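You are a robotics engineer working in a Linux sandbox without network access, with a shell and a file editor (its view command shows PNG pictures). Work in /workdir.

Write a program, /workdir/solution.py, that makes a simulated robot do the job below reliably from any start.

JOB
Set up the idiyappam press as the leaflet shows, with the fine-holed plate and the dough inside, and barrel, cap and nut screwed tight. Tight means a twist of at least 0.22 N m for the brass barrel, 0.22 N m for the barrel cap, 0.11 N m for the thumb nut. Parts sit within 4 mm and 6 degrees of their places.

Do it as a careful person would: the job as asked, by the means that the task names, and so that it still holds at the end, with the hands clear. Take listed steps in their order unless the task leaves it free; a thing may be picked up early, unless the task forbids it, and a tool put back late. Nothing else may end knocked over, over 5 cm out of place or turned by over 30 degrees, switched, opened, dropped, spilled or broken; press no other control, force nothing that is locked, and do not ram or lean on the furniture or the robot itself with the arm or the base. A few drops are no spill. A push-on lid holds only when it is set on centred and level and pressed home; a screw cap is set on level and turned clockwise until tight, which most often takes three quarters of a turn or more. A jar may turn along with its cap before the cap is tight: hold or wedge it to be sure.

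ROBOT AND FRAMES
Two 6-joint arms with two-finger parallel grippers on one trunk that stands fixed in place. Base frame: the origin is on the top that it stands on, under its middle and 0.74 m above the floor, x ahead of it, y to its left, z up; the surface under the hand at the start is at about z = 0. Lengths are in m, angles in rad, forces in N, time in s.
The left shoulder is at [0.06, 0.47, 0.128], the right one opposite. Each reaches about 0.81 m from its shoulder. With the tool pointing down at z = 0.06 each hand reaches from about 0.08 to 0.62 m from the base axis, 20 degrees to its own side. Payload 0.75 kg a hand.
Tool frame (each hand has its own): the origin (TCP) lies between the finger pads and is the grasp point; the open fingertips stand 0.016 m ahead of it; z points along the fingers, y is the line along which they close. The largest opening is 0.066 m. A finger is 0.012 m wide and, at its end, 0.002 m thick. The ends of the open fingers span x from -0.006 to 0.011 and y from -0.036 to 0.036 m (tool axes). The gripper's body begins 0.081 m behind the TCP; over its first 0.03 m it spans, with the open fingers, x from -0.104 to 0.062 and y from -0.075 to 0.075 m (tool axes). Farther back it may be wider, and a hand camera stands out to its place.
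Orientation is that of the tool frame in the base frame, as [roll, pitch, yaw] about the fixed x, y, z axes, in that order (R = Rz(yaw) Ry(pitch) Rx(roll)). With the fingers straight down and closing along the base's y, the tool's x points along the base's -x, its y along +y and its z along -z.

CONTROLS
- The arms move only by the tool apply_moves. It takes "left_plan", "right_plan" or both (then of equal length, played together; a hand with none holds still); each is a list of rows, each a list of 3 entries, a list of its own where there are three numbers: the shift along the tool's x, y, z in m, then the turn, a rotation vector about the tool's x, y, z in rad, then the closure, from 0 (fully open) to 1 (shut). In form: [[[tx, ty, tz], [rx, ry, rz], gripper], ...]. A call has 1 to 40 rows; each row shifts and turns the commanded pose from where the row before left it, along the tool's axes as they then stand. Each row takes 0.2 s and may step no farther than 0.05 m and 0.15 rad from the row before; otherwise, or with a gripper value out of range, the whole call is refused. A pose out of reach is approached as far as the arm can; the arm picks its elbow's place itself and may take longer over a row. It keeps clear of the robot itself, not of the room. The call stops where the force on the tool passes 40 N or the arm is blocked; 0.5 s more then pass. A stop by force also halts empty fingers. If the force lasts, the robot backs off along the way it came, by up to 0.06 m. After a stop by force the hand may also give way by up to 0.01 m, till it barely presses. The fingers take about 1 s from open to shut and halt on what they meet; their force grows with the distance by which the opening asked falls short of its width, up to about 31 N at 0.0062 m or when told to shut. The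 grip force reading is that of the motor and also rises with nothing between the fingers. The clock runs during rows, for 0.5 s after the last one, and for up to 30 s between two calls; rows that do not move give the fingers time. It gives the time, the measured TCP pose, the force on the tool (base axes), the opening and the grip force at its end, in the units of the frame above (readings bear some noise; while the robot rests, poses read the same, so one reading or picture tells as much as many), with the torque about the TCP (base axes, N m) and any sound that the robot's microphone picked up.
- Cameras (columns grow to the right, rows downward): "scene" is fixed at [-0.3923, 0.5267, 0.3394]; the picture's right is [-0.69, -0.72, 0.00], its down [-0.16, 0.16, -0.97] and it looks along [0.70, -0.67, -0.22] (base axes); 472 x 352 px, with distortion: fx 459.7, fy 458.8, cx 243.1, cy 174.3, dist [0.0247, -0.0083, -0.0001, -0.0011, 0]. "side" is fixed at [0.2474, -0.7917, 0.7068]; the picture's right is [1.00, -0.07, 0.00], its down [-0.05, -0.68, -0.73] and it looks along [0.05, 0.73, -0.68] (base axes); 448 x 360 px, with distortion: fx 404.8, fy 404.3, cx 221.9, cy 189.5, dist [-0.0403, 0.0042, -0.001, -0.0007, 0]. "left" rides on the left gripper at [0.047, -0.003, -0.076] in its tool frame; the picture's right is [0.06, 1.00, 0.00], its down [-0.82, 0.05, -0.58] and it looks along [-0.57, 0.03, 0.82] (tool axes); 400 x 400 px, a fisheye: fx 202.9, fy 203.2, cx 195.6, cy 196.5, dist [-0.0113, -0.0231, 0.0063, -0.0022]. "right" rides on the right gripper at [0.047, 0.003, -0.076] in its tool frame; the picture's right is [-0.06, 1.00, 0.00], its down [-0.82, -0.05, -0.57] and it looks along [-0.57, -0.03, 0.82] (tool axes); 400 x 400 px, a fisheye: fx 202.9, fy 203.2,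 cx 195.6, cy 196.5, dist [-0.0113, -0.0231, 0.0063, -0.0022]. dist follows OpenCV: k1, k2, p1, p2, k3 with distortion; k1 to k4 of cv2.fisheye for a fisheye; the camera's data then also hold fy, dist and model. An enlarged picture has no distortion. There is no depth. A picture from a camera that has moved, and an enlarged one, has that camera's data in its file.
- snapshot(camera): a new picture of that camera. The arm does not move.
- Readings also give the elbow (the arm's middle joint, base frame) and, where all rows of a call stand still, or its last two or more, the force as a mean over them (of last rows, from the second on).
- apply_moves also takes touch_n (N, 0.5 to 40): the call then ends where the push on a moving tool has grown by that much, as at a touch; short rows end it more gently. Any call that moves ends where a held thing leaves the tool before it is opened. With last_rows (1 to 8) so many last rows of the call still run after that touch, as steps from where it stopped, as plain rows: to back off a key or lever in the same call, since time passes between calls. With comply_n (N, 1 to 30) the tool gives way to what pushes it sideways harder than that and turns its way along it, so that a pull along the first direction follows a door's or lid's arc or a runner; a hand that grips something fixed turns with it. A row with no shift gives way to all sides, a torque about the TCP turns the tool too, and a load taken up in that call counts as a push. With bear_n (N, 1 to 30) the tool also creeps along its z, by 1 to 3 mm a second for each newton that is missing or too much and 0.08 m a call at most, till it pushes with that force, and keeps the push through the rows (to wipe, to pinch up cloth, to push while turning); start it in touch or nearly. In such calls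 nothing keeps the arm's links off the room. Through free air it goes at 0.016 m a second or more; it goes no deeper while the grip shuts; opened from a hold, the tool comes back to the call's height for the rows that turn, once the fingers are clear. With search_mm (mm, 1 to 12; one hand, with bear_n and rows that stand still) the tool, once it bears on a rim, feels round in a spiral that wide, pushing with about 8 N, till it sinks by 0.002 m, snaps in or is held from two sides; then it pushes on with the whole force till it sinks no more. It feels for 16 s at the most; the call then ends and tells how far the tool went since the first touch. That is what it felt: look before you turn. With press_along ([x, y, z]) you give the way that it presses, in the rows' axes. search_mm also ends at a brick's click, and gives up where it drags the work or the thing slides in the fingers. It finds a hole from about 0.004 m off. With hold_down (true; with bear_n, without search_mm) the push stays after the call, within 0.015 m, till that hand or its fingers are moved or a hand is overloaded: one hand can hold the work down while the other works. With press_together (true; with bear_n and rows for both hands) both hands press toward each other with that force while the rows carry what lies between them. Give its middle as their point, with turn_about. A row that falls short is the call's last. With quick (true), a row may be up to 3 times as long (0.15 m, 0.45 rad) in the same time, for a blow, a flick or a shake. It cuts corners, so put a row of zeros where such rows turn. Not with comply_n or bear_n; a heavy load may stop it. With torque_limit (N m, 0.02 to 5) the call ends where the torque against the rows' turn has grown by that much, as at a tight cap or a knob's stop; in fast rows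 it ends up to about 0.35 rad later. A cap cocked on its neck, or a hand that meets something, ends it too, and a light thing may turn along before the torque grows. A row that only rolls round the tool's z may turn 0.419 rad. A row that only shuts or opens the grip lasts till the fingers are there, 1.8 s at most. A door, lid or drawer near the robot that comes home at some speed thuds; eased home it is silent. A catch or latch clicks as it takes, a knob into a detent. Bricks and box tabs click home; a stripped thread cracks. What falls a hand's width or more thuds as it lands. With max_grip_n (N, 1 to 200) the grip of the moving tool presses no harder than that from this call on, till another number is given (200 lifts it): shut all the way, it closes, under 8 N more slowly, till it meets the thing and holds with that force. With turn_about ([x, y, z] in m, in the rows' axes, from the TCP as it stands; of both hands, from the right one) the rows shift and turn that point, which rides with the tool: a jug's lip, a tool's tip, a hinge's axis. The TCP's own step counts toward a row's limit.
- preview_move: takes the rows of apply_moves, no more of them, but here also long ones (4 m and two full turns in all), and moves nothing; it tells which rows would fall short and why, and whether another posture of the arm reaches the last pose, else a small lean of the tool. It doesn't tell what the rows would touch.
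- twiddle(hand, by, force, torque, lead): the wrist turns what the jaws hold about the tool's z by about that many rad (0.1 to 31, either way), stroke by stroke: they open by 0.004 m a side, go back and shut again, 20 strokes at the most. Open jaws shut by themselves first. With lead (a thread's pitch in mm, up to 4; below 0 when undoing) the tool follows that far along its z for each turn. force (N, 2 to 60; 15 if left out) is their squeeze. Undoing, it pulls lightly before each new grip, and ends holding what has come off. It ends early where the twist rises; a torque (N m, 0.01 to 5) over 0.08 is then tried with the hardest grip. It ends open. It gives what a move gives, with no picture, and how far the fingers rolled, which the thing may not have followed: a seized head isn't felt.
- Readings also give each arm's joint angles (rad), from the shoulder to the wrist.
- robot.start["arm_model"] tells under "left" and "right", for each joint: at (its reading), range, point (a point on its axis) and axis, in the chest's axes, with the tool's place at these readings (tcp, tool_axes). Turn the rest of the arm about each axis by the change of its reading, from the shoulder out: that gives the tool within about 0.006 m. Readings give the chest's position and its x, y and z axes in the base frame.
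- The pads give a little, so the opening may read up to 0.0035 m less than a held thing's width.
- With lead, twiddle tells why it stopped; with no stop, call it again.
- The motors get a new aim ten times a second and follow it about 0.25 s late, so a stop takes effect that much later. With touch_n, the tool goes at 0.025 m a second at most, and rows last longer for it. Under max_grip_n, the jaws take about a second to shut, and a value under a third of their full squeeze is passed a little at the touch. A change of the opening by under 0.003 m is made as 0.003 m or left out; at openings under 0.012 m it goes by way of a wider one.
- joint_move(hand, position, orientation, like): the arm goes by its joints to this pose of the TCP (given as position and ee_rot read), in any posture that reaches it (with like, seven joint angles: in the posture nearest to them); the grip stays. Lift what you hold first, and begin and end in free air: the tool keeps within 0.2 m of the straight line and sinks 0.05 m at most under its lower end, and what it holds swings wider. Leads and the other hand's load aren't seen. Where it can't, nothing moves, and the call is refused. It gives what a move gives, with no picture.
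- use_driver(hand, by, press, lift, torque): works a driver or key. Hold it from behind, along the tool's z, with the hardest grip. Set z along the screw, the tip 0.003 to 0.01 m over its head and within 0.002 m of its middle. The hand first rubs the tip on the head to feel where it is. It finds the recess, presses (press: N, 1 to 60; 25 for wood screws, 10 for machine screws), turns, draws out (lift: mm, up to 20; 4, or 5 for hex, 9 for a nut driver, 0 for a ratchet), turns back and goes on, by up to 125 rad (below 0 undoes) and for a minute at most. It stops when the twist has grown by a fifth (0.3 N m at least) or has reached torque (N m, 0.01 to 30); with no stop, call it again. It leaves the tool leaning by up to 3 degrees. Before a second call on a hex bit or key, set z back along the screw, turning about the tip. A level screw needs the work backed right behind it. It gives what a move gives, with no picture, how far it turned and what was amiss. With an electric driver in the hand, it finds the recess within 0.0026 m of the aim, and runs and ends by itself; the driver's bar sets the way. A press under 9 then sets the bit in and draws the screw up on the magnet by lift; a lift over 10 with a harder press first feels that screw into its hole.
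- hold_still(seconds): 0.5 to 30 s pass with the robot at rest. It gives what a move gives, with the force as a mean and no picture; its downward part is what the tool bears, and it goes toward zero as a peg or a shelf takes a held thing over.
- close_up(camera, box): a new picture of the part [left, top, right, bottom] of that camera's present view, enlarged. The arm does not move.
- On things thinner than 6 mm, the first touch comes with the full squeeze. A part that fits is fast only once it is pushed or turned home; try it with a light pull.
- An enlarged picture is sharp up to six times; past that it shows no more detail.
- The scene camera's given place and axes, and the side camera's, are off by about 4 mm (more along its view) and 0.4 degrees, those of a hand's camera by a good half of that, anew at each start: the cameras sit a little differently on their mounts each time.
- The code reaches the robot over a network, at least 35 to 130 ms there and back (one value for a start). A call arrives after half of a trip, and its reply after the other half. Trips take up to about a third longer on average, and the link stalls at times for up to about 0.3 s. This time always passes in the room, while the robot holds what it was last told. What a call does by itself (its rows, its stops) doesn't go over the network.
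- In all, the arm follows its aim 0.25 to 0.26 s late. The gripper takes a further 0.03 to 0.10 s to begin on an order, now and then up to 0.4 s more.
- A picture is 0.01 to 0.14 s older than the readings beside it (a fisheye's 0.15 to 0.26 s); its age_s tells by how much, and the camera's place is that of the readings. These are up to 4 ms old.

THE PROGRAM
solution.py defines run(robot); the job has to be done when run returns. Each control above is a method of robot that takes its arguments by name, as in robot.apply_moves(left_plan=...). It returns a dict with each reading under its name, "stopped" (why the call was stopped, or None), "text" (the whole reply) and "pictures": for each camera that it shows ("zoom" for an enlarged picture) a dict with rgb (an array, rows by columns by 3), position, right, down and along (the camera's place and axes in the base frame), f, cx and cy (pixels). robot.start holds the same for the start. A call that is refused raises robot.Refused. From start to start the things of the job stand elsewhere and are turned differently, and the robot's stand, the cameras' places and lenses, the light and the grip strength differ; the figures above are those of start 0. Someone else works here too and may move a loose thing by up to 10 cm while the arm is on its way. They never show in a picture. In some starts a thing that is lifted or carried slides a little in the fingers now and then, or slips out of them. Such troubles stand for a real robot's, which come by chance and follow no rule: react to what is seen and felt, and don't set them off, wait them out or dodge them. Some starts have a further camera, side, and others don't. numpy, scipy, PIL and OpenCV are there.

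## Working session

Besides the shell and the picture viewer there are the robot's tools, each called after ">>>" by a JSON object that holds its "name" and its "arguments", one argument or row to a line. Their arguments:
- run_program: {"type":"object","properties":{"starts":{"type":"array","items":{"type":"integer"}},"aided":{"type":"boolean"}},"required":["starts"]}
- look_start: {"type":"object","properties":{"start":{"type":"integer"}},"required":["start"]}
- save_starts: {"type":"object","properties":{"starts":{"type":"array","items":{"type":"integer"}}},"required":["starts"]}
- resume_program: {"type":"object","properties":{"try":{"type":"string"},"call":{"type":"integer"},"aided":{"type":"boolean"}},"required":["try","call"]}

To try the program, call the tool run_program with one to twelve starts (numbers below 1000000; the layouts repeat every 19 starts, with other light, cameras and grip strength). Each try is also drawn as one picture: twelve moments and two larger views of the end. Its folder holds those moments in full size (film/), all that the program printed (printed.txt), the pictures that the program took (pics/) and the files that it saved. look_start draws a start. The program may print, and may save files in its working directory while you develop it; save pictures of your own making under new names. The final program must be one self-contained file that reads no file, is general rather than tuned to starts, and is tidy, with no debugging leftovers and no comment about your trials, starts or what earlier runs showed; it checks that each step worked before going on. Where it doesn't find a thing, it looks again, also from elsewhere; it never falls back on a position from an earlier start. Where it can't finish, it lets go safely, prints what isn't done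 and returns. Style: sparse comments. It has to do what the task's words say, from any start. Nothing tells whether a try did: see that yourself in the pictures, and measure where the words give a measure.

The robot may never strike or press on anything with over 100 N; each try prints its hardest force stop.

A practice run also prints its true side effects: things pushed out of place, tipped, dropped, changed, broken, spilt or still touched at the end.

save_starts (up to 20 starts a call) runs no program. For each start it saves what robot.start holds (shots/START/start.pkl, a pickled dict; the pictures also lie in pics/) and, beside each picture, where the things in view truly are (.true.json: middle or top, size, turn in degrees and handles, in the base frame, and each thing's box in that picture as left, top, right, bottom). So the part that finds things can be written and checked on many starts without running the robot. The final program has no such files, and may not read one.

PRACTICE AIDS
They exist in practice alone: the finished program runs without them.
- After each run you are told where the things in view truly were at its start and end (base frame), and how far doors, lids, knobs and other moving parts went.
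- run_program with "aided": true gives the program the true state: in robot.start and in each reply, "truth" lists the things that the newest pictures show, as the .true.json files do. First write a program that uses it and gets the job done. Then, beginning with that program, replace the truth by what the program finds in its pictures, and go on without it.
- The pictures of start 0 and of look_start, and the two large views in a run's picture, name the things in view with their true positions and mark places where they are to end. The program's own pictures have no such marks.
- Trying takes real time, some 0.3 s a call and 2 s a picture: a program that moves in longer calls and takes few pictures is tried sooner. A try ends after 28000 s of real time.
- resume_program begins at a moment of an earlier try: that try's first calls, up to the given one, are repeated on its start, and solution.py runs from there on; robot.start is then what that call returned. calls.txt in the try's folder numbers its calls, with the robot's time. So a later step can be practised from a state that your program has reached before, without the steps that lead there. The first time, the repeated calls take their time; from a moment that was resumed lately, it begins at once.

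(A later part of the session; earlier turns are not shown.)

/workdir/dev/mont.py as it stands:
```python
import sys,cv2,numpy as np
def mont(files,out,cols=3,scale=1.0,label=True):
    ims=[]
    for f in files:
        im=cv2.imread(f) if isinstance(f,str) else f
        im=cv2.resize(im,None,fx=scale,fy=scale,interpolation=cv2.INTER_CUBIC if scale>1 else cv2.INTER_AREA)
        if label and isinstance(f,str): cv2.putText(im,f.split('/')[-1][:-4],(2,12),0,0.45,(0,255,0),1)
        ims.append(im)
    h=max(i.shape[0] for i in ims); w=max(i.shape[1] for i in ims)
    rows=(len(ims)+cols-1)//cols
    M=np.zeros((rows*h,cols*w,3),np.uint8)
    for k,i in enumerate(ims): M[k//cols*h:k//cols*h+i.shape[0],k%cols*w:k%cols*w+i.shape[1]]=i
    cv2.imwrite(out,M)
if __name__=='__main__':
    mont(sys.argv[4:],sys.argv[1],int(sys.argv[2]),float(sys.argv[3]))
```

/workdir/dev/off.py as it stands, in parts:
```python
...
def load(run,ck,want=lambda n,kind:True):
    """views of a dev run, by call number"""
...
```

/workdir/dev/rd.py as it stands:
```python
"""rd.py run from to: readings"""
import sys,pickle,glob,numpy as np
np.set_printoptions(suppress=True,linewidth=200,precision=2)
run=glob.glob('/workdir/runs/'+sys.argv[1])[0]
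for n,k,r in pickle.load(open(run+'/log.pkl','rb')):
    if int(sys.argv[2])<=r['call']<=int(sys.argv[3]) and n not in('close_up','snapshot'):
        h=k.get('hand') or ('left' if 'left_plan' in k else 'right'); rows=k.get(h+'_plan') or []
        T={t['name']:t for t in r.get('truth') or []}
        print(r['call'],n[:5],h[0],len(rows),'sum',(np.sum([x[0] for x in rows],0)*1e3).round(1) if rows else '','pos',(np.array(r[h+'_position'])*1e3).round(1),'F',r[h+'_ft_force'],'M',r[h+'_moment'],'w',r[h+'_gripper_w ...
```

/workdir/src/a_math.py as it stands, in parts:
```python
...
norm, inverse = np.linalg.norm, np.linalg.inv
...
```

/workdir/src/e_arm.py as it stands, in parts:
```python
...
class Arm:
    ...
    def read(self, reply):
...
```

View /tmp/m.png

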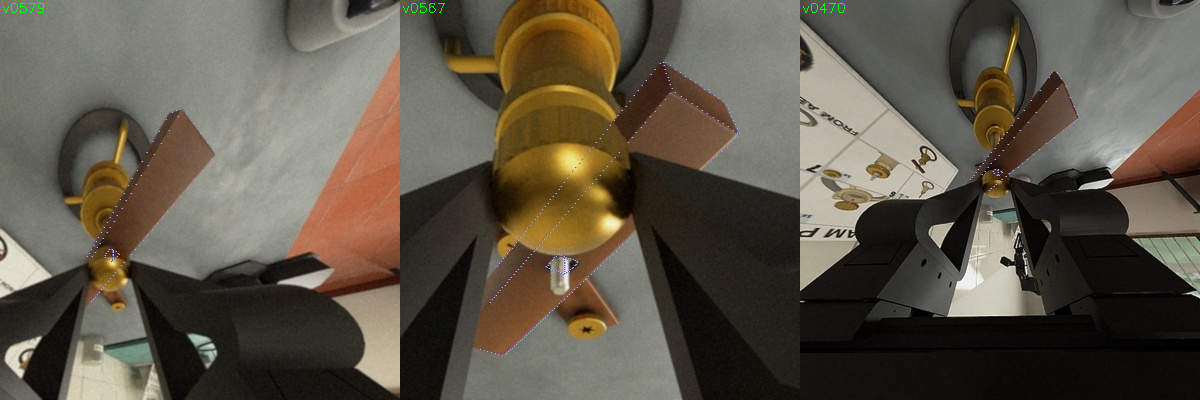

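```bash
cd /workdir; python3 - <<'E'
import pickle,numpy as np
L=pickle.load(open('/workdir/runs/069_start27/log.pkl','rb'))
for n,k,r in L:
    if r['call'] in (564,568,577,583,602,653,657,672,677,690,693,696,697): print(r['call'],n,r.get('right_joint angles'),r['right_position'],r['stopped'])
E
python3 - <<'E'
import json,pickle
s=pickle.load(open('/workdir/shots/0/start.pkl','rb'))
print([j['range'] for j in s['arm_model']['right']['joints']] if 'joints' in s['arm_model']['right'] else s['arm_model']['right'])
E
cat src/h_cell.py
```

```text
564 apply_moves [1.203, 0.307, 0.0, 1.075, -0.028, 1.491, 0.089] [0.2433, -0.0098, 0.2601] None
568 apply_moves [1.187, 0.637, 0.0, 0.525, -0.026, 1.702, 0.075] [0.2734, 0.0437, 0.2608] None
577 apply_moves [1.187, 0.583, 0.0, 0.682, -0.021, 1.595, 0.075] [0.2722, 0.0444, 0.2435] None
583 apply_moves [1.192, 0.672, 0.0, 0.456, -0.035, 1.74, 0.087] [0.2732, 0.0461, 0.2619] None
602 apply_moves [1.183, 0.649, 0.0, 0.499, -0.023, 1.723, 0.075] [0.2741, 0.043, 0.2614] None
653 apply_moves [1.161, 0.304, 0.0, 1.079, 0.016, 1.489, -0.101] [0.2546, -0.0152, 0.261] None
657 apply_moves [1.173, 0.644, 0.0, 0.515, 0.012, 1.707, -0.084] [0.2733, 0.0446, 0.2603] None
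672 apply_moves [1.173, 0.632, 0.0, 0.55, 0.014, 1.688, -0.08] [0.2729, 0.0443, 0.2567] None
677 apply_moves [1.175, 0.658, 0.0, 0.485, 0.012, 1.735, -0.079] [0.2722, 0.0435, 0.2604] None
690 apply_moves [1.171, 0.606, 0.0, 0.648, 0.019, 1.632, -0.082] [0.2726, 0.0434, 0.2414] None
693 apply_moves [1.171, 0.597, 0.0, 0.658, 0.019, 1.628, -0.079] [0.272, 0.0421, 0.2426] None
696 apply_moves [1.171, 0.597, 0.0, 0.656, 0.019, 1.628, -0.079] [0.2721, 0.0421, 0.2433] None
697 apply_moves [1.173, 0.511, 0.0, 0.766, 0.019, 1.653, -0.082] [0.2607, 0.018, 0.2516] stopped in row 4 (right hand): the force on the tool passed its limit at 40 N (the readings are from after the stop); the commanded pose is now the measured one
{'at': [0.86289, 0.03316, 0.0, 1.29486, 0.00087, 1.82788, 0.85905], 'range': [[-3.05433, 3.05433], [-1.81514, 1.22173], [0.0, 0.0], [0.03491, 3.10669], [-3.05433, 3.05433], [-1.8326, 2.19911], [-3.05433, 3.05433]], 'point': [[0.06, -0.47, -0.048], [0.06, -0.47, 0.0], [0.06, -0.47, 0.0], [0.1052, -0.4172, 0.2979], [0.2314, -0.2697, 0.346], [0.2945, -0.196, 0.37], [0.2935, -0.1971, 0.2653]], 'axis': [[0.0, 0.0, 1.0], [-0.7597, 0.6503, 0.0], [0.0, 0.0, 0.0], [-0.7597, 0.6503, 0.0], [0.6312, 0.7374, 0.2404], [-0.7598, 0.6501, 0.0009], [-0.0099, -0.0102, -0.9999]], 'slides': [False, False, False, False, False, False, False], 'tcp': [0.2926, -0.1981, 0.1703], 'tool_axes': [[-1.0, -0.0031, 0.0092], [-0.0032, 0.9999, -0.0102], [-0.0091, -0.0102, -0.9999]]}


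# ---------------------------------------------------------------- the work place

SURVEY = [(0.38, 0.38, 0), (0.32, 0.12, 0), (0.19, 0.1, np.pi), (0.2, 0.3, np.pi)]
SECOND_SURVEY = [(0.17, 0.2, 0), (0.3, 0.56, 0), (0.42, 0.2, 0), (0.3, 0.2, np.pi), (0.1, 0.22, -2.4),
                 (0.26, 0.55, np.pi)]
SURE = 0.48


class Cell:
    """The two arms and what is known of the things round them."""

    def __init__(self, robot):
        self.robot, self.kit = robot, Kit()
        self.arms = [Arm(robot, "left"), Arm(robot, "right")]
        self.arms[0].mate, self.arms[1].mate = self.arms[::-1]
        self.fitted, self.calibrated = [], False

    def known(self, *without):
        return [thing for thing in self.kit.things if thing.T is not None and thing not in without]

    def hiders(self, *without):
        return [(thing.shape, thing.T) for thing in self.known(*without)]

    def room(self, arm, *without, alone=False):
        wall = 0.6 if self.kit.leaflet.T is None else self.kit.leaflet.T[0, 3] + 0.085
        return Room(arm, [] if alone else [arm.mate], self.known(arm.load, *without), wall)

    def travel(self, arm, T):
        q = arm.reach(T, 0)
        if q is None:
            raise Trouble(f"the {arm.side} arm does not reach its place")
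        arm.follow(self.room(arm).route(q), rest=2)

    def park(self, arm):
        T = pose((0.3, -0.5 * arm.sign, 0.25), DOWN)
        if norm(gap(T, arm.tool)[:3]) > 0.02:
            self.travel(arm, T)

    def survey(self, spots):
        views = []
        for arm in self.arms:
            self.park(arm.mate)
            for x, y, yaw in spots:
                with contextlib.suppress(Trouble):
                    self.travel(arm, pose((x, -y * arm.sign, 0.25), rot_z(-yaw * arm.sign) @ DOWN))
                    if arm.seen_mount is None:
                        calibrate_mount(arm)
                    views.append(arm.snapshot())
            if arm.seen_mount is None:
                raise Trouble(f"the {arm.side} camera does not show the fingertips")
        return views

    def viewpoints(self, arm, middle, distances):
        """Postures, clear of everything, from which the camera looks at a point. The other arm is parked first."""
        self.park(arm.mate)
        room, postures = self.room(arm), []
        for tilt, turn, roll, distance in itertools.product((0, 0.35, 0.7), np.arange(-2, 3) * 0.6, around(8),
                                                            distances):
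            R = rot_z(heading(middle - arm.shoulder) + turn) @ rot_y(np.pi - tilt) @ rot_z(roll)
            T = pose(middle, R) @ pose((-0.045, 0, -distance))
            q = arm.reach(T)
            if q is not None and T[0, 3] > 0.12 and room.gap(q, OPENING) > 0.033:
                postures.append(q)
        return postures

    def nearest_first(self, spot):
        return sorted(self.arms, key=lambda arm: norm(spot - arm.shoulder))

    def visit(self, arm, postures):
        """Goes to each of the postures that it can get to, and yields there."""
        for q in postures:
            with contextlib.suppress(Trouble):
                arm.follow(self.room(arm).route(q), rest=2)
                yield

    def face(self, middle):
        """Takes a hand's camera near a point; gives the arm."""
        for arm in self.nearest_first(middle):
            postures = sorted(self.viewpoints(arm, middle, (0.07, 0.1)), key=lambda q: norm(q - arm.q) + strain(q))
            for _ in self.visit(arm, postures[:3]):
                return arm
        raise Trouble("no hand can go near for a close look")

    def view_from_sides(self, thing, spot):
        hiders, views = self.hiders(thing), []
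        for arm in self.nearest_first(spot):
            eyes = [(q, (arm.tool_at(q) @ arm.mount)[:3, 3]) for q in self.viewpoints(arm, spot, (0.1, 0.14, 0.2))]
            postures = [q for q, eye in eyes if all(shape.hit(T, eye, spot - eye[None]) > 1 for shape, T in hiders)]
            for _ in self.visit(arm, most_unlike(postures, 4)):
                views.append(arm.close_up(spot[None], thing.shape.radius + 0.035))
            if len(views) > 2:
                break
        return views

    def sight_stand(self, arm, border):
        stand = self.kit.stand
        view = arm.close_up(apply(stand.T, stand.shape.points), border)
        fit = Fit([view], stand.shape, stand.T, ROUGHLY, blurs=WIDE)
        if fit.quality < 0.6:
            for _, T in candidates([view], stand, lambda spot: True, spread=ROUGHLY)[:1]:
                fit = Fit([view], stand.shape, matched(stand, T, stand.T), ROUGHLY, blurs=WIDE)
        return (view, fit) if fit.quality > 0.5 else None

    def calibrate(self):
        """Learns the arms' joint offsets by looking at the stand from many postures; tells whether they agree."""
        stand, sights, misses = self.kit.stand, [], []
        for arm in self.arms[::-1]:
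            pool = [q for q in self.viewpoints(arm, stand.centre(), (0.17, 0.22)) if arm.tool_at(q)[2, 3] > 0.16]
            for i, _ in enumerate(self.visit(arm, most_unlike(pool, 8))):
                sight = self.sight_stand(arm, 0.04 if i < 3 else 0.015)
                if sight:
                    sights.append(sight)
                    stand.T, misses = calibrate_joints(self.arms, sights, stand.T)
        counts = [sum(view.arm is arm and miss < 2 * MM for (view, _), miss in zip(sights, misses))
                  for arm in self.arms]
        return min(counts) >= 6

    def is_vacant(self, spot, *without):
        """Whether a patch of colour at the spot is neither on the leaflet nor on a thing already found."""
        if spot[0] < -0.09 or abs(spot[1]) > 0.66:
            return False
        if self.kit.leaflet.T is not None:
            x, y, _ = apply(inverse(self.kit.leaflet.T), spot)
            if y > 0.1 or (abs(x) < 0.23 and y > -0.1):
                return False
        return all(other.shape.tree.query(apply(inverse(other.T), spot))[0] > 0.012
                   and norm(spot[:2] - other.centre()[:2]) > 0.02
                   for other in self.known(self.kit.leaflet, self.kit.saucer, *without))

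    def find(self, views, thing):
        found = candidates(views, thing, lambda spot: self.is_vacant(spot, thing), self.hiders(thing))
        thing.T = found[0][1] if found and found[0][0] > SURE - 0.08 * (thing.colour == "white") else None
        return thing.T is not None

    def move_press(self, T):
        stand = self.kit.stand
        for part in self.fitted:
            part.T = T @ inverse(stand.T) @ part.T
        stand.T = T

    def find_press(self, views):
        stand, press = self.kit.stand, self.kit.press(self.fitted)
        found = [(score, T, view) for view in views
                 for score, T in candidates([view], press, lambda spot: self.is_vacant(spot, stand, *self.fitted))[:1]]
        score, T, _ = max(found, key=lambda each: each[0], default=(0, None, None))
        if score > SURE:
            T = pose(T[:3, 3], rot_z(legs_heading([(view, S[:3, 3]) for _, S, view in found if apart(S, T) < 0.05])))
            self.move_press(T if stand.T is None else matched(stand, T, stand.T))
        return score > SURE

    def find_loose(self, views):
        """Finds the things that rest on the table, the dough on its saucer and the plates on their pegs."""
        kit = self.kit
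        for thing in (kit.rest, kit.barrel, kit.cap, kit.plunger, kit.nut, kit.handle):
            if thing.T is None:
                self.find(views, thing)
        if kit.dough.T is None and self.find(views, kit.dish):
            kit.saucer.T, kit.dough.T = kit.dish.T, shifted(kit.dish.T, SAUCER_FLOOR * UP)
        for thing in (kit.saucer, kit.dough):
            if thing.T is None:
                self.find(views, thing)
        pegs = [] if kit.rest.T is None else [kit.rest.T @ pose((x, 0, PEG_TOP)) for x in PEGS]
        seen = [Fit(views, kit.plate.shape, T, ON_TABLE, blurs=(3, 2, 1)).T for T in pegs]
        plates = [plate for plate in (*kit.spares, kit.plate) if plate not in self.fitted]
        for plate, T in zip(plates, [T for T in seen if match(views, kit.plate, T) > 0.45]):
            plate.T = T

    def search(self, views, thing):
        """Looks from several sides at a stray patch of the thing's colour, and finds it there however it lies."""
        others, hiders, before = self.known(thing), self.hiders(thing), thing.T
        spot = Strays(views, thing.colour, others).likeliest_spot()
        if spot is None:
            return
        thing.T = pose(spot * [1, 1, 0])
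        views = self.view_from_sides(thing, spot)
        poses = Strays(views, thing.colour, others).poses(thing, spot) if views else []
        fits = sorted((Fit(views, thing.shape, T, ANYHOW, hiders, WIDE[1:]) for T in poses), key=quality)
        fits = sorted((best_fit(views, thing.shape, fit.T, ANYHOW, hiders) for fit in fits[-4:]), key=quality)
        thing.T = fits[-1].T if fits and fits[-1].quality > SURE else before

    def tell_plates(self):
        """Tells the fine plate from the others by its many holes."""
        kit = self.kit
        for plate in [plate for plate in (kit.plate, *kit.spares) if plate.T is not None]:
            view = self.face(plate.centre()).close_up(apply(plate.T, plate.shape.points), 0.012)
            plate.T = best_fit([view], plate.shape, plate.T, NEAR_BY, self.hiders(plate)).T
            if hole_count(view, plate.T) > 20:
                plate.T, kit.plate.T = kit.plate.T, plate.T
                return
        kit.plate.T = None

    def take_stock(self, doubted):
        """Looks the table over and finds everything anew, from further places too while something is missing."""
        kit, views = self.kit, []
        loose = [thing for thing in (*kit.parts, *kit.spares) if thing not in self.fitted]
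        for spots in (SURVEY, SECOND_SURVEY):
            views += self.survey(spots)
            for thing in self.known(kit.stand, kit.leaflet, *self.fitted):
                thing.T = None
            if kit.leaflet.T is None:
                kit.leaflet.T = find_leaflet(views, kit.leaflet)
            found = self.find_press(views)
            if found and not self.calibrated:
                self.calibrated = self.calibrate()
                if not self.calibrated:
                    raise Trouble("the sights of the stand do not agree")
                for view in views:
                    view.place()
                kit.leaflet.T = find_leaflet(views, kit.leaflet)
            if found:
                self.find_loose(views)
                if all(thing.T is not None for thing in loose):
                    break
        if not found:
            raise Trouble("the stand is not to be seen")
        for thing in loose:
            if thing.T is None or thing is doubted:
                self.search(views, thing)
        if kit.plate in loose:
            self.tell_plates()
```

```bash
cd /workdir; cat src/i_plan.py src/f_room.py
```

```text
# ---------------------------------------------------------------- choosing grips

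APPROACH, LIFT = 0.06, 0.04
MIDDLE = np.array([0.28, 0, 0])
TILTS = np.r_[np.arange(-165, 181, 15), 40, 130, -140] * DEG  # the last three just allow a low part to be turned over


def strain(q):
    """A cost that grows as joints come near their limits."""
    margin = np.minimum(q - JOINT_LOW, JOINT_HIGH - q) / SLACK
    return float(np.exp(-margin / 1.5).sum())


def grips(part, T):
    """Grips on the part at T, with their tilts, that have the fingers closing about level and pointing down."""
    for turn in around(2) if part.period == np.pi else heading(T[2]) + around(24):
        ahead, beside, up = T[2, :3] @ rot_z(turn)
        for tilt in TILTS:
            if abs(beside) < 0.3 and np.sin(tilt) * ahead + np.cos(tilt) * up > 0.48:
                yield tilt, part.grip(turn, tilt)


def holds(part, T, rooms, slack=0.5, away=APPROACH, above=LIFT, slant=np.pi):
    """For each arm and tilt, the cost and the pose of the best grip on the part at T."""
    best = {}
    for room in rooms:
        arm, options = room.arm, []
        for tilt, G in grips(part, T):
            tool = T @ G
            q = arm.reach(tool, slack) if abs(tilt) < slant + 0.01 else None
            if q is not None:
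                near = [arm.reach(S, slack) for S in (backed(tool, away), shifted(tool, above * UP))]
                if all(p is not None and np.abs(p - q).max() < 1 for p in near):
                    slope = np.arccos(-tool[2, 2].clip(-1, 1))
                    stretch = np.exp((norm(tool[:2, 3] - arm.shoulder[:2]) - part.reach) / 0.02)
                    cost = strain(q) + 0.3 * strain(near[1]) + slope + slope ** 2 + stretch + 5 * abs(tool[2, 1])
                    options.append((cost, tilt, G, q, near[0]))
        for cost, tilt, G, q, before in sorted(options, key=lambda option: option[0]):
            if cost < best.get((arm, tilt), (np.inf,))[0]:
                clear = min(room.gap(q, part.opening), room.gap(before, part.opening))
                cost += 1.5 * np.exp(-clear / 0.006)
                if clear > 2.5 * MM and cost < best.get((arm, tilt), (np.inf,))[0]:
                    best[arm, tilt] = cost, G
    return best


def free_places(part, rest, room, turns):
    """Poses on the table, well apart, at which the part has room in that way of resting."""
    low = KDTree(room.points[room.points[:, 2] < 0.1, :2])
    grid = np.mgrid[0.1:0.47:0.01, -0.34:0.35:0.01].reshape(2, -1).T
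    for T in [spin(turn) @ rest for turn in turns]:
        footprint = np.unique((apply(T, part.shape.points)[:, :2] / 0.012).round(), axis=0) * 0.012
        space = low.query(grid[:, None] + footprint, distance_upper_bound=0.04)[0].min(1).clip(0, 0.04)
        spots = []
        for i in np.argsort(0.15 * np.abs(grid[:, 1]) - space):
            if space[i] > 0.015 and all(norm(grid[i] - s) > 0.04 + 0.25 * len(turns) ** 0.5 * abs(s[1]) for s in spots):
                spots.append(grid[i])
                yield shifted(T, np.r_[grid[i], 0])


def next_hop(part, goals, rooms, away):
    """The arm and grip for taking the part now and where to put it down (None: it can go straight on), or None.

    goals holds a cost for each arm and tilt with which the part can be put on.
    """
    here = holds(part, part.T, rooms, away=away, above=min(away, LIFT))
    onward = {key: (cost, None) for key, cost in goals.items()}
    stops = []
    for rests in ([], part.rests[:1], part.rests[1:2]):
        for rest in rests:
            turns = around(6) if rest[2, 2] < 0.99 else around(12)[:6] if part.period == np.pi else [0]
            stops += [(T, holds(part, T, rooms, 1.2)) for T in free_places(part, rest, rooms[0], turns)]
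        for _, (T, there) in itertools.product(range(3), stops):
            rest_cost = min((there[key][0] + onward[key][0] for key in there if key in onward), default=np.inf)
            for key, (cost, G) in there.items():
                total = cost + rest_cost + 2 + norm(T[:2, 3] - part.T[:2, 3])
                if total < onward.get(key, (np.inf,))[0]:
                    onward[key] = total, (T, G)
        ways = [(here[key][0] + onward[key][0], i, key) for i, key in enumerate(here) if key in onward]
        if ways:
            key = min(ways)[2]
            return key[0], here[key][1], onward[key][1]
    return None


def rakes(part, rooms):
    """Ways to draw the part toward the table's middle under the fingertips, best first: arm, tool pose and shift."""
    centre, options = part.centre(), []
    top = np.r_[centre[:2], apply(part.T, part.shape.points)[:, 2].max()]
    for way in around(144):
        shifts = [-0.08 * rot_z(way + veer)[:, 0] for veer in (0, -0.5, 0.5)]
        shifts = [shift for shift in shifts if norm(centre + shift - MIDDLE) < norm(centre - MIDDLE) - 0.03 and all(
            rooms[0].load_gap(part.shape, T) > 3 * MM for T in line(part.T, shifted(part.T, shift), 0.02))]
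        for shift, room, slope, roll in itertools.product(shifts[:1], rooms, np.arange(45, 58, 3) * DEG,
                                                          (-105 * DEG, 105 * DEG)):
            R = rot_z(way) @ rot_y(np.pi - slope) @ rot_z(roll)
            tool = pose(top - R @ (3.5 * MM, -np.sign(roll) * 2 * MM, FINGER_REACH), R)
            tools = [shifted(tool, d) for d in (-0.1 * shift, shift / 2, shift, shift + LIFT * UP)]
            qs = [room.arm.reach(T, 0.3) for T in tools]
            if all(q is not None for q in qs) and np.ptp(qs, axis=0).max() < 1:
                if min(room.hand_gap(T, 0) for T in tools) > 3 * MM:
                    options.append((-room.gap(qs[0], 0), room.arm, tool, shift))
    return [option[1:] for option in sorted(options, key=lambda option: option[0])]


def side_hold(room, part, point, slopes):
    """The best heading and grip for a hold from the side, below a hand that turns the nut, or None.

    point is the TCP's place in the part's frame, with the part's x turned to that heading.
    """
    arm, options = room.arm, []
    turner = pose(np.r_[part.T[:2, 3], 0.228], DOWN)
    room.points = np.concatenate([room.points, *(apply(turner @ spin(a), BODY_POINTS) for a in around(12))])
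    for way, slope, roll in itertools.product(around(36), slopes, around(2)):
        G = pose(point, rot_y(np.pi / 2 + slope) @ rot_z(roll))
        qs = [arm.reach(backed(pose(part.T[:3, 3], rot_z(way)) @ G, away), 0.5) for away in (0, APPROACH)]
        if all(q is not None for q in qs) and np.ptp(qs, axis=0).max() < 1:
            clear = min(room.gap(q, 0.04) for q in qs)
            if clear > 3 * MM:
                options.append((max(map(strain, qs)) + 3 * np.exp(-clear / 0.01) + abs(slope), way, G))
    return min(options, key=lambda option: option[0])[1:] if options else None


# ---------------------------------------------------------------- keeping clear

FINGER_BOXES = np.array([[(-7, 0, 6), (12, 4, 15)], [(-15, 0, -12), (15, 10, 6)], [(-19, 1, -23), (18, 15, -12)],
                         [(-25, 1, -35), (21, 19, -23)], [(-38, 4, -81), (29, 34, -35)]]) * MM
BODY_BOXES = np.array([[(-38, -80, -118), (38, 80, -77)], [(-110, -40, -115), (66, 40, -77)],
                       [(-125, -45, -165), (66, 45, -115)], [(30, -25, -95), (72, 25, -60)]]) * MM
BODY_CORNERS = np.array([c for box in BODY_BOXES for c in itertools.product(*box.T)])
BODY_POINTS = Shape(*(Block(*box / MM) for box in BODY_BOXES), grain=30).points
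POST = Shape(rod((0, 0, 0), (0, 0, 50), 52), rod((0, 0, 50), (0, 0, 110), 38), rod((0, 0, 100), (-190, 0, 600), 22),
             grain=18).points
PEDESTAL = Shape(rod((0, 0, 0), (0, 0, 15), 105), rod((0, 0, 15), (0, 0, 90), 68), grain=22).points
COLUMN = np.arange(-0.1, 0.03, 0.02)[:, None] * UP
COLUMN_RADIUS, LINK_RADIUS = 0.085, 0.045  # the robot keeps each hand that far from the axis under its shoulder


def box_distance(P, boxes):
    if not len(P):
        return 1.0
    outside = np.maximum(np.maximum(boxes[:, 0] - P[:, None], P[:, None] - boxes[:, 1]), 0)
    return np.sqrt((outside ** 2).sum(2).min())


def link_distance(P, a, b):
    t = np.clip((P - a) @ (b - a) / ((b - a) @ (b - a)), 0, 1)
    return norm(P - a - t[:, None] * (b - a), axis=1).min() - LINK_RADIUS


def arm_points(arm):
    elbow, wrist, T = arm.chain(arm.q)
    joints = [arm.shoulder, elbow, wrist, backed(T, 0.16)[:3, 3]]
    links = [rod(a / MM, b / MM, LINK_RADIUS / MM) for a, b in zip(joints, joints[1:])]
    hand = np.concatenate([BODY_POINTS, *finger_pieces(arm.width)])
    return np.r_[Shape(*links, grain=35).points, apply(arm.tool, hand)]


class Room:
    """What one arm has to keep clear of."""

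    def __init__(self, arm, others, things, wall):
        self.arm, self.wall = arm, wall
        robot = [POST, *map(arm_points, others)] + [PEDESTAL + arm.shoulder * [1, side, 0] for side in (-1, 1)]
        self.points = np.concatenate(robot + [apply(thing.T, thing.shape.points) for thing in things])

    def hand_gap(self, T, width):
        P = (self.points - T[:3, 3]) @ T[:3, :3]
        P = P[(np.abs(P - [-0.025, 0, -0.07]) < [0.14, 0.125, 0.135]).all(1)]
        beside = np.c_[P[:, 0], np.abs(P[:, 1]) - width / 2, P[:, 2]]
        body = apply(T, BODY_CORNERS)
        lowest = apply(T, np.concatenate(FINGER) * [1, 0, 1])[:, 2].min() - abs(T[2, 1]) * (width / 2 + 3 * MM)
        return min(box_distance(P, BODY_BOXES), box_distance(beside, FINGER_BOXES), lowest + 2 * MM,
                   body[:, 2].min(), self.wall - body[:, 0].max(), 0.04)

    def load_gap(self, shape, T):
        P = (self.points - T[:3, 3]) @ T[:3, :3]
        P = P[norm(P - shape.middle, axis=1) < shape.radius + 0.04]
        return min(shape.tree.query(P)[0].min(initial=1) - 2 * MM, 0.04)

    def gap(self, q, width, in_hand=None):
        """The least distance from the arm at q, and what it carries, to anything else."""
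        elbow, wrist, as_read = self.arm.chain(q)
        T = self.arm.tool_at(q)
        least = min(self.hand_gap(T, width), link_distance(self.points, elbow, wrist),
                    link_distance(self.points, wrist, backed(T, 0.16)[:3, 3]),
                    box_distance(apply(inverse(as_read), self.arm.shoulder + COLUMN), BODY_BOXES) - COLUMN_RADIUS)
        if in_hand is not None:
            shape, S = self.arm.load.shape, T @ in_hand
            least = min(least, self.load_gap(shape, S), apply(S, shape.points)[:, 2].min())
        return least

    def raised(self, q, height, aside=0):
        """A posture like q with the tool at least that high, drawn in toward the shoulder where it has to be."""
        T = self.arm.tool_at(q)
        inward = unit((self.arm.shoulder - T[:3, 3]) * [1, 1, 0])
        for pull_in in (0, 0.03, 0.07, 0.12):
            higher = self.arm.reach(shifted(T, max(height - T[2, 3], 0) * UP + pull_in * inward + aside), 0.3)
            if higher is not None and np.abs(higher - q).max() < 1.2:
                return higher
        return q

    def spaced(self, corners, step):
        path = []
        for a, b in zip(corners, corners[1:]):
            middle = self.arm.chain((a + b) / 2)[2]
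            d = np.abs(gap(self.arm.chain(a)[2], middle)) + np.abs(gap(self.arm.chain(b)[2], middle))
            n = int(max(norm(d[:3]) / step, norm(d[3:]) / 0.11, np.abs(b - a).max() / 0.14)) + 1
            if np.abs(b - a).max() > 1e-6:
                path += [a + (b - a) * k / n for k in range(1, n + 1)]
        return path or [corners[-1]]

    def route(self, goal):
        """The clearest of some ways to the posture goal."""
        arm = self.arm
        start, measure = arm.q, lambda q: self.gap(q, arm.width, arm.in_hand)
        ends = min(measure(start), measure(goal))
        ways = [[start, self.raised(start, height), self.raised(goal, height), goal]
                for height in (0.15, 0.19, 0.23, 0.27, 0.31)]
        for a, b in [way[1:3] for way in ways[::2]]:
            drawn_in = [np.r_[q[0], -0.35, 1.75, 0, 1.74, q[5]] for q in (a, b)]
            ways += [[start, a, drawn_in[0], b, goal], [start, a, drawn_in[1], b, goal],
                     [start, a, *drawn_in, b, goal]]
        a, b = ways[3][1:3]
        for aside in 0.1 * circle(1, 1):
            ways += [[start, self.raised(start, 0.27, aside), b, goal], [start, a, self.raised(goal, 0.27, aside), goal]]
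        ways.insert(0 if apart(arm.tool, arm.tool_at(goal)) < 0.06 else 5, [start, goal])
        best, best_gap = None, min(0.006, 0.5 * ends)
        for way in ways:
            path = self.spaced(way, 0.03 if arm.load else 0.04)
            least = 1.0
            for q in self.spaced(way, 0.015):
                near_end = min(np.abs(q - start).max(), np.abs(q - goal).max())
                least = min(least, measure(q) + max(0.02 - ends, 0) * max(1 - near_end / 0.12, 0))
                if least <= best_gap:
                    break
            else:
                best, best_gap = path, least
                if least > 0.018:
                    break
        if best is None:
            raise Trouble(f"there is no clear way for the {arm.side} arm")
        return best
```

```bash
cd /workdir; cat dev/hp.py; grep -n "tighten nut" runs/069_start91/log.txt | head -3; awk '$1>=476 && $1<=740' runs/069_start91/log.txt | grep -v "close_on\|fit nut q0.[67]\|fit stand\|fit cap q0.[678]\|^ *[0-9]* *[0-9]* *stroke" | cut -c1-150 | sed 's/ joints allow a turn about the tool.s z of//; s/  */ /g'
```

```text
import sys,pickle,glob,numpy as np
w=lambda a,p:int((a+p/2)%p-p/2)
for run in sorted(glob.glob('/workdir/runs/'+sys.argv[1]+'*')):
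    L=pickle.load(open(run+'/log.pkl','rb')); T={}; last=None; out=[]
    n0=[int(l.split()[0]) for l in open(run+'/log.txt') if '== mount nut' in l]
    if not n0: continue
    for n,k,r in L:
        for t in r.get('truth') or []: T[t['name']]=t
        if r['call']>=n0[0]-int(sys.argv[2]):
            s=w(T['cross handle']['yaw']-T['brass plunger']['yaw'],90)
            if last is None or abs(s-last)>1: out.append(f"{r['call']}:{s}"); last=s
    print(run.split('_')[-1],n0[0],' '.join(out))
309: 479  686   == tighten nut: ck_479
310: 479  686   tighten nut
380: 614  938   == tighten nut: ck_614
 476 686 is_seated right nut 0.005
 478 686 fit handle q0.82 d [-0.5 -0.3 -2.6 0. -0. 0.1] at [184.1 -28.4 196.3] L0.1 err [-1.9 2.6 0.3]
 479 686 -> is_seated True 
 479 686 == tighten nut: ck_479
 479 686 tighten nut
 479 686 screw_against right 0.077 plunger cap 4.014 [-3 0 42]L90
 491 706 screw right nut 0.077
 509 739 -> stroke (5.192,False) true [0.187, -0.031, 0.229] yaw 26.0 tilt 0 z239.4
 511 742 fit nut q0.59 d [-0.1 1.1 0.4 0. -0. -0. ] at [184.7 -27.4 219.9] L0.0 err [-2.6 3.3 0.1]
 517 757 -> stroke (5.191,False) true [0.188, -0.031, 0.228] yaw 89.0 tilt 1 z239.5
 529 777 -> stroke (5.203,False) true [0.187, -0.031, 0.227] yaw 151.0 tilt 0 z239.8
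 540 797 -> stroke (5.199,False) true [0.187, -0.031, 0.226] yaw -147.0 tilt 0 z238.4
 549 816 -> stroke (5.196,False) true [0.187, -0.03, 0.226] yaw -85.0 tilt 1 z237.0
 558 834 -> stroke (5.195,False) true [0.187, -0.031, 0.225] yaw -23.0 tilt 0 z237.5
 568 854 -> stroke (5.194,False) true [0.187, -0.031, 0.225] yaw 40.0 tilt 0 z237.5
 578 868 !! right: [4.014, -1.92] | stopped in row 13 (right hand): the torque grew by the amount ask
 581 870 -> stroke (1.558,True) true [0.186, -0.031, 0.223] yaw -49.0 tilt 0 z229.4
 583 872 fit nut q0.54 d [ 2.2 4.4 0.6 -0.3 0.1 0.1] at [187.3 -23.3 215.8] L0.4 err [-2. 3.5 1. ]
 583 872 x the nut is not seen on the press
 583 872 x the nut is not seen on the press
 583 872 x the nut is not seen on the press
 583 872 x the nut is not seen on the press
 583 872 x the nut is not seen on the press
 583 872 == recover: ck_583
 583 872 recover nut
 583 872 free_hands
 594 885 take_stock nut
 612 933 find_press (.,.,.,.)
 612 933 -> find_press True 
 612 933 -> take_stock stand [0 4 0] fine-ho [-1 4 0] barrel [0 4 0] dough [-1 3 -2] plunger [-1 3 4] cap [2 5 0] handle [-2 4 -1] nut [-1 
 613 938 look_round right handle
 614 938 -> look_round True 
 614 938 == mount nut: ck_614
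 614 938 mount nut
 614 938 == tighten nut: ck_614
 614 938 tighten nut
 614 938 screw_against right 0.077 plunger cap 4.538 [-3 0 42]L95
 625 964 screw right nut 0.077
 640 986 !! right: [5.411, -0.524] | stopped in row 4 (right hand): the torque grew by the amount ask
 643 989 -> stroke (0.216,True) true [0.186, -0.03, 0.223] yaw -13.0 tilt 0 z233.5
 651 997 !! right: [5.585, -0.524] | stopped in row 4 (right hand): the torque grew by the amount ask
 654 999 -> stroke (0.063,True) true [0.186, -0.03, 0.223] yaw -17.0 tilt 0 z235.2
 655 1001 -> screw True 
 659 1012 -> screw_against True 
 659 1012 turn_handle right 4.189 3.142 0.105
 659 1012 look_round right handle
 660 1012 -> look_round True 
 662 1012 fit handle q0.80 d [-0.4 0.8 -1.4 -0.1 -0.1 0. ] at [183.5 -27. 196.5] L0.3 err [-2.5 3. -0.5]
 670 1027 look_round right handle
 671 1027 -> look_round True 
 673 1027 fit handle q0.81 d [-0.8 0.1 -1.1 0.1 0. 0.3] at [184.2 -27.4 198. ] L0.2 err [-1.9 2.6 -1. ]
 673 1027 screw_against right 0.187 handle handle 4.189 [-64 0 8]L90
 676 1035 fit handle q0.77 d [2.2 0.6 0.3 0.1 0.1 0.4] at [186.3 -26.8 198.3] L0.1 err [ 0.3 3.2 -0.7]
 678 1037 fit handle q0.77 d [-0.1 -0.2 0.2 0.1 0.1 -0.1] at [186.2 -26.9 198.5] L0.2 err [ 0.2 3. -0.5]
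 680 1038 fit handle q0.79 d [ 0. -0.1 -0.2 0.2 -0.2 0.2] at [186.2 -27. 198.3] L0.5 err [ 0.2 2.9 -0.7]
 683 1041 screw right nut 0.187
 693 1056 !! right: [4.363, -1.571] | stopped in row 11 (right hand): the torque grew by the amount as
 696 1059 -> stroke (1.209,True) true [0.186, -0.03, 0.224] yaw -24.0 tilt 0 z236.6
 705 1068 !! right: [5.411, -0.524] | stopped in row 4 (right hand): the torque grew by the amount ask
 708 1071 -> stroke (0.126,True) true [0.186, -0.03, 0.224] yaw -36.0 tilt 0 z235.4
 709 1072 -> screw True 
 713 1082 -> screw_against True 
 713 1082 is_seated right nut 0
 715 1082 fit handle q0.75 d [-0.7 0.6 -0.7 0. 0.1 -0.1] at [183.6 -27.6 198.2] L0.1 err [-2.4 2.4 -0.8]
 716 1082 -> is_seated True 
 716 1082 -> tighten true [0.186, -0.03, 0.224] yaw -36.0 tilt 0
 716 1082 turn_handle right 1.825 1.047 0.035
 716 1082 look_round right handle
 717 1082 -> look_round True 
 719 1082 fit handle q0.77 d [-0.6 0.5 -0.6 0. 0.1 -0.2] at [183.6 -27.7 198.2] L0.1 err [-2.4 2.3 -0.8]
 732 1098 look_round right handle
 733 1098 -> look_round True 
 735 1098 fit handle q0.80 d [-1.1 0.1 -0. 0.1 0.2 -0.2] at [184.2 -27.5 198.4] L0.1 err [-1.8 2.5 -0.6]
 735 1098 -> mount true [0.186, -0.03, 0.224] yaw -51.0 tilt 0
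 735 1098 free_hands
```

```bash
cd /workdir; python3 dev/hp.py 069 12 | cut -c1-260; python3 dev/hp.py 055 12 | cut -c1-260; python3 dev/mont.py /tmp/m.png 4 1 runs/069_start91/v0583.jpg runs/069_start91/v0511.jpg runs/069_start91/v0570.jpg runs/069_start91/v0560.jpg
```

```text
start25 495 483:27 488:-4 489:1
start27 552 540:-14 545:3 546:0
start31 407 395:-17 400:-5 401:1
start33 556 544:30 549:-4 550:1 797:3
start36 440 428:-15 433:3 434:-2
start39 593 581:-7 586:-4 587:1
start43 504 492:-5 497:4 498:0
start48 524 512:-4 518:1
start61 444 432:32 437:4 438:-1
start68 438 426:-32 431:5 432:0 496:-2
start75 470 458:4 463:-3 464:1 524:-1
start91 421 409:-12 413:-3 414:1 582:12 584:10
start44 500 488:15 493:4 494:-1 540:2
start45 436 424:14 429:-4 430:1
start49 442 430:-27 435:5 436:0
start53 407 395:-17 400:-4 401:1
start56 504 492:-30 497:4 498:-2 549:0
start58 430 418:33 423:4 424:-1
start60 452 440:-8 445:-4 446:1 551:-1
start62 511 499:-16 504:3 505:-1 612:4
start65 466 454:-33 459:4 460:-1
start67 431 419:-43 424:-4 425:1
start72 419 407:-12 412:-4 413:1
```

View /tmp/m.png

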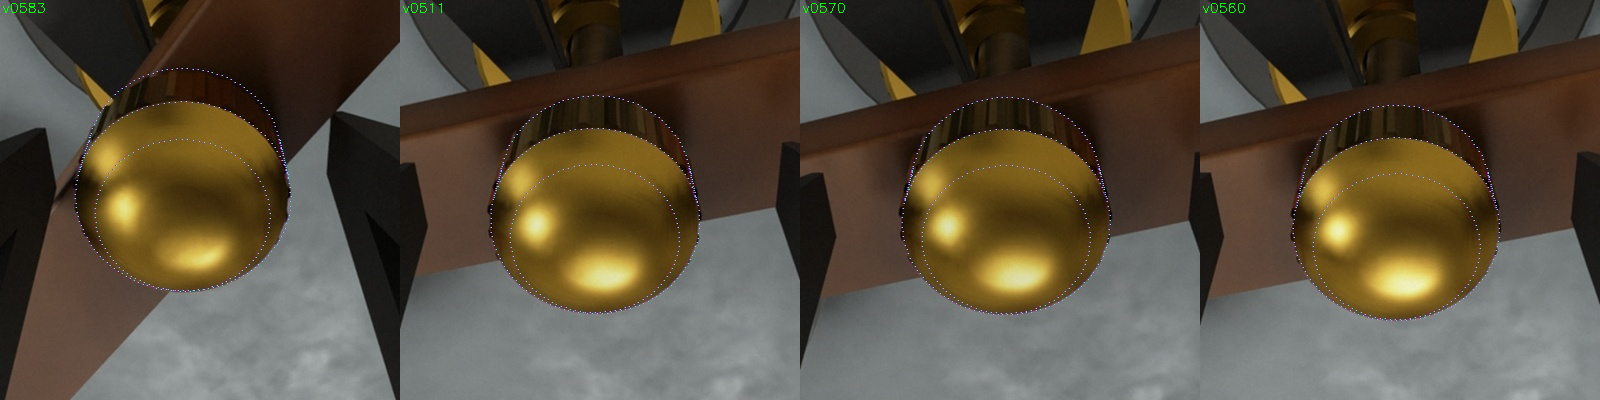

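```bash
cd /workdir; python3 dev/rd.py 069_start91 570 586 'thumb nut' 'cross handle' 'brass plunger' 2>&1 | cut -c1-260; python3 - <<'E'
import pickle
L=pickle.load(open('/workdir/runs/069_start91/log.pkl','rb'))
for n,k,r in L:
    if r['call'] in (490,568,578,581,582,583): print(r['call'],r['left_gripper_width'],r['left_grip_force'],r['left_position'],r['right_gripper_width'])
E
```

```text
571 apply r 1 sum [-0.1  0.2  2. ] pos [189.8 -33.3 235.5] F [1.1, -0.3, 1.2] M [-0.15, 0.02, 0.04] w 0.0507 g 0.0 None ([0.187, -0.031, 0.225], 40.0, 0) ([0.187, -0.031, 0.207], 139.0, 0) ([0.187, -0.031, 0.173], 49.0, 0)
572 apply r 1 sum [0.7 0.6 0.9] pos [189.8 -32.8 234.5] F [0.3, 5.5, 3.4] M [-0.11, 0.01, -0.06] w 0.0507 g 0.0 None ([0.187, -0.031, 0.225], 40.0, 0) ([0.187, -0.031, 0.207], 139.0, 0) ([0.187, -0.031, 0.173], 49.0, 0)
573 apply r 1 sum [0.6 0.5 1.3] pos [191.3 -33.  234.2] F [0.9, 2.8, 2.8] M [-0.15, -0.03, -0.02] w 0.0507 g 0.1 None ([0.187, -0.031, 0.225], 40.0, 0) ([0.187, -0.031, 0.207], 139.0, 0) ([0.187, -0.031, 0.173], 49.0, 0)
574 apply r 1 sum [-0.9 -1.4  0.1] pos [191.1 -32.9 234.1] F [1.0, 3.6, 1.9] M [-0.13, 0.1, 0.03] w 0.0507 g 0.1 None ([0.187, -0.031, 0.225], 40.0, 0) ([0.187, -0.031, 0.207], 139.0, 0) ([0.187, -0.031, 0.173], 49.0, 0)
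575 apply r 1 sum [-0.5 -0.6 -0.2] pos [190.3 -32.8 233.9] F [0.4, -1.6, 0.4] M [0.08, 0.02, -0.04] w 0.0507 g 0.1 None ([0.187, -0.031, 0.225], 40.0, 0) ([0.187, -0.031, 0.207], 139.0, 0) ([0.187, -0.031, 0.173], 49.0, 0)
576 apply r 1 sum [ 0.6  0.3 -1.4] pos [189.8 -33.  234. ] F [-1.8, -3.4, -1.5] M [0.15, 0.01, 0.04] w 0.0507 g 0.0 None ([0.187, -0.031, 0.225], 40.0, 0) ([0.187, -0.031, 0.207], 139.0, 0) ([0.187, -0.031, 0.173], 49.0, 0)
577 apply r 3 sum [0. 0. 0.] pos [189.9 -33.3 234. ] F [-0.9, 0.2, 0.3] M [-0.11, 0.13, -0.01] w 0.0264 g 32.9 None ([0.187, -0.031, 0.225], 40.0, 0) ([0.187, -0.031, 0.207], 139.0, 0) ([0.187, -0.031, 0.173], 49.0, 0)
578 apply r 39 sum [0.  0.  0.8] pos [189.6 -31.8 233.4] F [-1.2, -1.7, 0.3] M [0.04, -0.01, -0.09] w 0.0264 g 33.3 stopped in row 13 (right hand) ([0.187, -0.031, 0.224], -49.0, 0) ([0.186, -0.031, 0.207], 134.0, 0) ([0.186, -0.03, 0.173], 43.0, 0)
579 joint r 0 sum  pos [188.7 -31.8 231.1] F [1.4, 5.4, 9.3] M [-0.19, 0.14, 0.0] w 0.0264 g 32.8 None ([0.186, -0.03, 0.222], -49.0, 0) ([0.185, -0.03, 0.204], 134.0, 0) ([0.186, -0.03, 0.171], 43.0, 0)
580 apply r 1 sum [-0.2 -1.7  4.5] pos [188.7 -31.7 230.9] F [-0.3, -4.0, 4.8] M [0.08, 0.0, 0.03] w 0.0264 g 32.9 None ([0.186, -0.03, 0.222], -49.0, 0) ([0.185, -0.03, 0.204], 134.0, 0) ([0.186, -0.03, 0.171], 43.0, 0)
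581 apply r 1 sum [0. 0. 0.] pos [189.5 -30.6 226.6] F [0.5, 1.1, 3.1] M [-0.15, 0.01, -0.01] w 0.0505 g 0.1 None ([0.186, -0.031, 0.223], -49.0, 0) ([0.186, -0.03, 0.205], 134.0, 0) ([0.186, -0.03, 0.172], 43.0, 0)
582 apply r 5 sum [0. 0. 0.] pos [190.9 -31.2 225. ] F [0.5, 3.3, 2.5] M [-0.13, 0.1, 0.03] w 0.0458 g 1.0 None ([0.189, -0.027, 0.224], -4.0, 3) ([0.188, -0.028, 0.206], 180.0, 3) ([0.187, -0.029, 0.173], 78.0, 3)
584 apply l 2 sum [0. 0. 0.] pos [192.1 -31.  178.5] F [-0.6, 0.8, -0.1] M [0.02, -0.02, 0.14] w 0.03 g 0.0 None ([0.187, -0.028, 0.223], -6.0, 1) ([0.187, -0.029, 0.206], 177.0, 1) ([0.187, -0.03, 0.173], 77.0, 1)
585 joint l 0 sum  pos [192.1 -31.  178.6] F [0.1, 0.2, -0.8] M [0.03, -0.01, 0.12] w 0.03 g 0.0 None ([0.187, -0.028, 0.223], -6.0, 1) ([0.187, -0.029, 0.206], 177.0, 1) ([0.187, -0.03, 0.172], 77.0, 1)
586 apply l 2 sum [ -4.6  -0.7 -26.3] pos [210.5 -13.5 177.5] F [4.0, -5.3, -3.2] M [0.03, -0.03, 0.14] w 0.03 g 0.0 None ([0.187, -0.029, 0.224], -5.0, 1) ([0.187, -0.029, 0.207], 179.0, 1) ([0.187, -0.03, 0.173], 78.0, 1)
490 0.0333 0.1 [0.1958, -0.0295, 0.1769] 0.05
568 0.0087 33.4 [0.1939, -0.0304, 0.1795] 0.0507
578 0.0086 32.5 [0.1931, -0.0306, 0.1789] 0.0264
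581 0.0086 32.9 [0.1929, -0.0306, 0.1776] 0.0505
582 0.0082 33.2 [0.1925, -0.0313, 0.179] 0.0458Traceback (most recent call last):
  File "<stdin>", line 4, in <module>
KeyError: 'left_gripper_width'
```

```bash
cd /workdir; python3 - <<'E'
import glob,re,numpy as np,collections
G=collections.defaultdict(list);B=collections.defaultdict(list)
for run in sorted(glob.glob('/workdir/runs/0[4-6][0-9]_*')):
    try: t=open(run+'/log.txt').read()
    except: continue
    for m in re.finditer(r'(\d+) +\d+ +fit (\S+) +q(\S+) d \[.*?\] at \[(.*?)\] L(\S+) err \[(.*?)\]',t):
        e=np.linalg.norm([float(x) for x in m[6].split()]); (G if e<8 else B)[m[2]].append((float(m[3]),run[-10:],m[1],round(e)))
for k in G:
    q=np.array([x[0] for x in G[k]]); print(k,len(q),np.percentile(q,[0,0.5,2,10,50]).round(2),[x[:3] for x in sorted(G[k])[:4]]); print('    far',len(B[k]),sorted(B[k],reverse=True)[:0],[(x[0],x[3]) for x in sorted(B[k]) if x[3]>12][-14:])
E
```

```text
plunger 399 [0.25 0.34 0.4  0.64 0.75] [(0.25, '042_start1', '573'), (0.29, '042_start1', '414'), (0.34, '042_start1', '523'), (0.35, '042_start3', '767')]
    far 54 [] [(0.31, 16), (0.31, 15), (0.32, 17), (0.32, 16), (0.32, 14), (0.32, 17), (0.32, 16), (0.32, 17), (0.33, 257), (0.33, 13), (0.34, 15), (0.35, 16), (0.36, 255), (0.44, 13)]
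fine-ho 382 [0.48 0.51 0.64 0.69 0.77] [(0.48, '48_start44', '130'), (0.5, '48_start44', '295'), (0.51, '48_start44', '185'), (0.51, '53_start44', '136')]
    far 50 [] [(0.79, 82), (0.79, 82), (0.79, 83), (0.79, 81), (0.79, 80), (0.79, 82), (0.79, 82), (0.79, 83), (0.8, 80), (0.8, 77), (0.8, 79), (0.81, 78), (0.81, 82), (0.82, 80)]
stand 920 [0.44 0.56 0.58 0.66 0.72] [(0.44, '044_start8', '621'), (0.5, '44_start10', '591'), (0.53, '48_start50', '140'), (0.54, '48_start50', '98')]
    far 98 [] [(0.07, 60), (0.09, 88), (0.09, 72), (0.09, 86), (0.1, 84), (0.12, 59), (0.14, 51), (0.15, 90), (0.23, 24), (0.73, 13), (0.74, 13)]
barrel 1093 [0.11 0.36 0.67 0.71 0.77] [(0.11, '55_start50', '106'), (0.11, '55_start50', '315'), (0.22, '55_start44', '104'), (0.3, '55_start50', '297')]
    far 106 [] [(0.23, 27), (0.27, 23), (0.28, 23), (0.3, 20), (0.3, 22), (0.32, 20), (0.32, 24), (0.32, 14), (0.33, 17), (0.34, 17), (0.34, 15), (0.77, 13), (0.79, 13), (0.81, 13)]
dough 292 [0.65 0.67 0.7  0.72 0.78] [(0.65, '55_start44', '293'), (0.65, '55_start67', '254'), (0.69, '48_start51', '179'), (0.69, '48_start51', '187')]
    far 24 [] [(0.09, 31), (0.15, 28)]
cap 798 [0.28 0.65 0.67 0.7  0.76] [(0.28, '69_start39', '369'), (0.64, '48_start54', '615'), (0.65, '044_start8', '485'), (0.65, '044_start8', '489')]
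    far 86 [] [(0.16, 53), (0.46, 14), (0.66, 13), (0.67, 13), (0.67, 13), (0.67, 13), (0.67, 13), (0.67, 13), (0.68, 13), (0.68, 13), (0.69, 13), (0.69, 13), (0.69, 13), (0.69, 13)]
handle 863 [0.12 0.14 0.63 0.74 0.8 ] [(0.12, '044_start8', '687'), (0.12, '044_start8', '690'), (0.12, '044_start8', '800'), (0.14, '044_start1', '580')]
    far 106 [] [(0.23, 244), (0.23, 99), (0.23, 105), (0.24, 13), (0.26, 103), (0.36, 72), (0.39, 14), (0.47, 13), (0.48, 60), (0.51, 14), (0.64, 13), (0.64, 13), (0.68, 14), (0.71, 13)]
nut 979 [0.54 0.59 0.6  0.63 0.67] [(0.54, '69_start91', '583'), (0.57, '044_start8', '585'), (0.57, '68_start72', '459'), (0.58, '044_start1', '501')]
    far 114 [] [(0.04, 81), (0.08, 63), (0.23, 213), (0.24, 426), (0.24, 215), (0.39, 426), (0.65, 13), (0.67, 13), (0.72, 13)]
```

```bash
cd /workdir; cp -r src /tmp/src_bak7; cat /tmp/sub.py; grep -n "SEEN" src/*.py; grep -n "reach(.*, 0)" src/*.py
```

```text
def sub(f,a,b,n=1):
    f='/workdir/src/'+f if '/' not in f else f
    s=open(f).read(); assert s.count(a)>=1,(f,a); assert n==0 or s.count(a)==n,(f,a,s.count(a)); open(f,'w').write(s.replace(a,b))
src/j_job.py:9:SEEN = 0.55
src/j_job.py:29:        if fit.quality > SEEN:
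src/j_job.py:31:        return fit.quality > SEEN
src/j_job.py:44:        if fit.quality > SEEN:
src/j_job.py:46:        return fit.quality > SEEN
src/j_job.py:444:        if fit.quality > SEEN:
src/j_job.py:446:        return fit.quality > SEEN
src/e_arm.py:94:        path = [self.reach(T, 0) for T in poses]
src/e_arm.py:146:        path = [self.reach(T, 0) for T in poses]
src/f_room.py:77:            higher = self.arm.reach(shifted(T, max(height - T[2, 3], 0) * UP + pull_in * inward + aside), 0.3)
src/h_cell.py:31:        q = arm.reach(T, 0)
```

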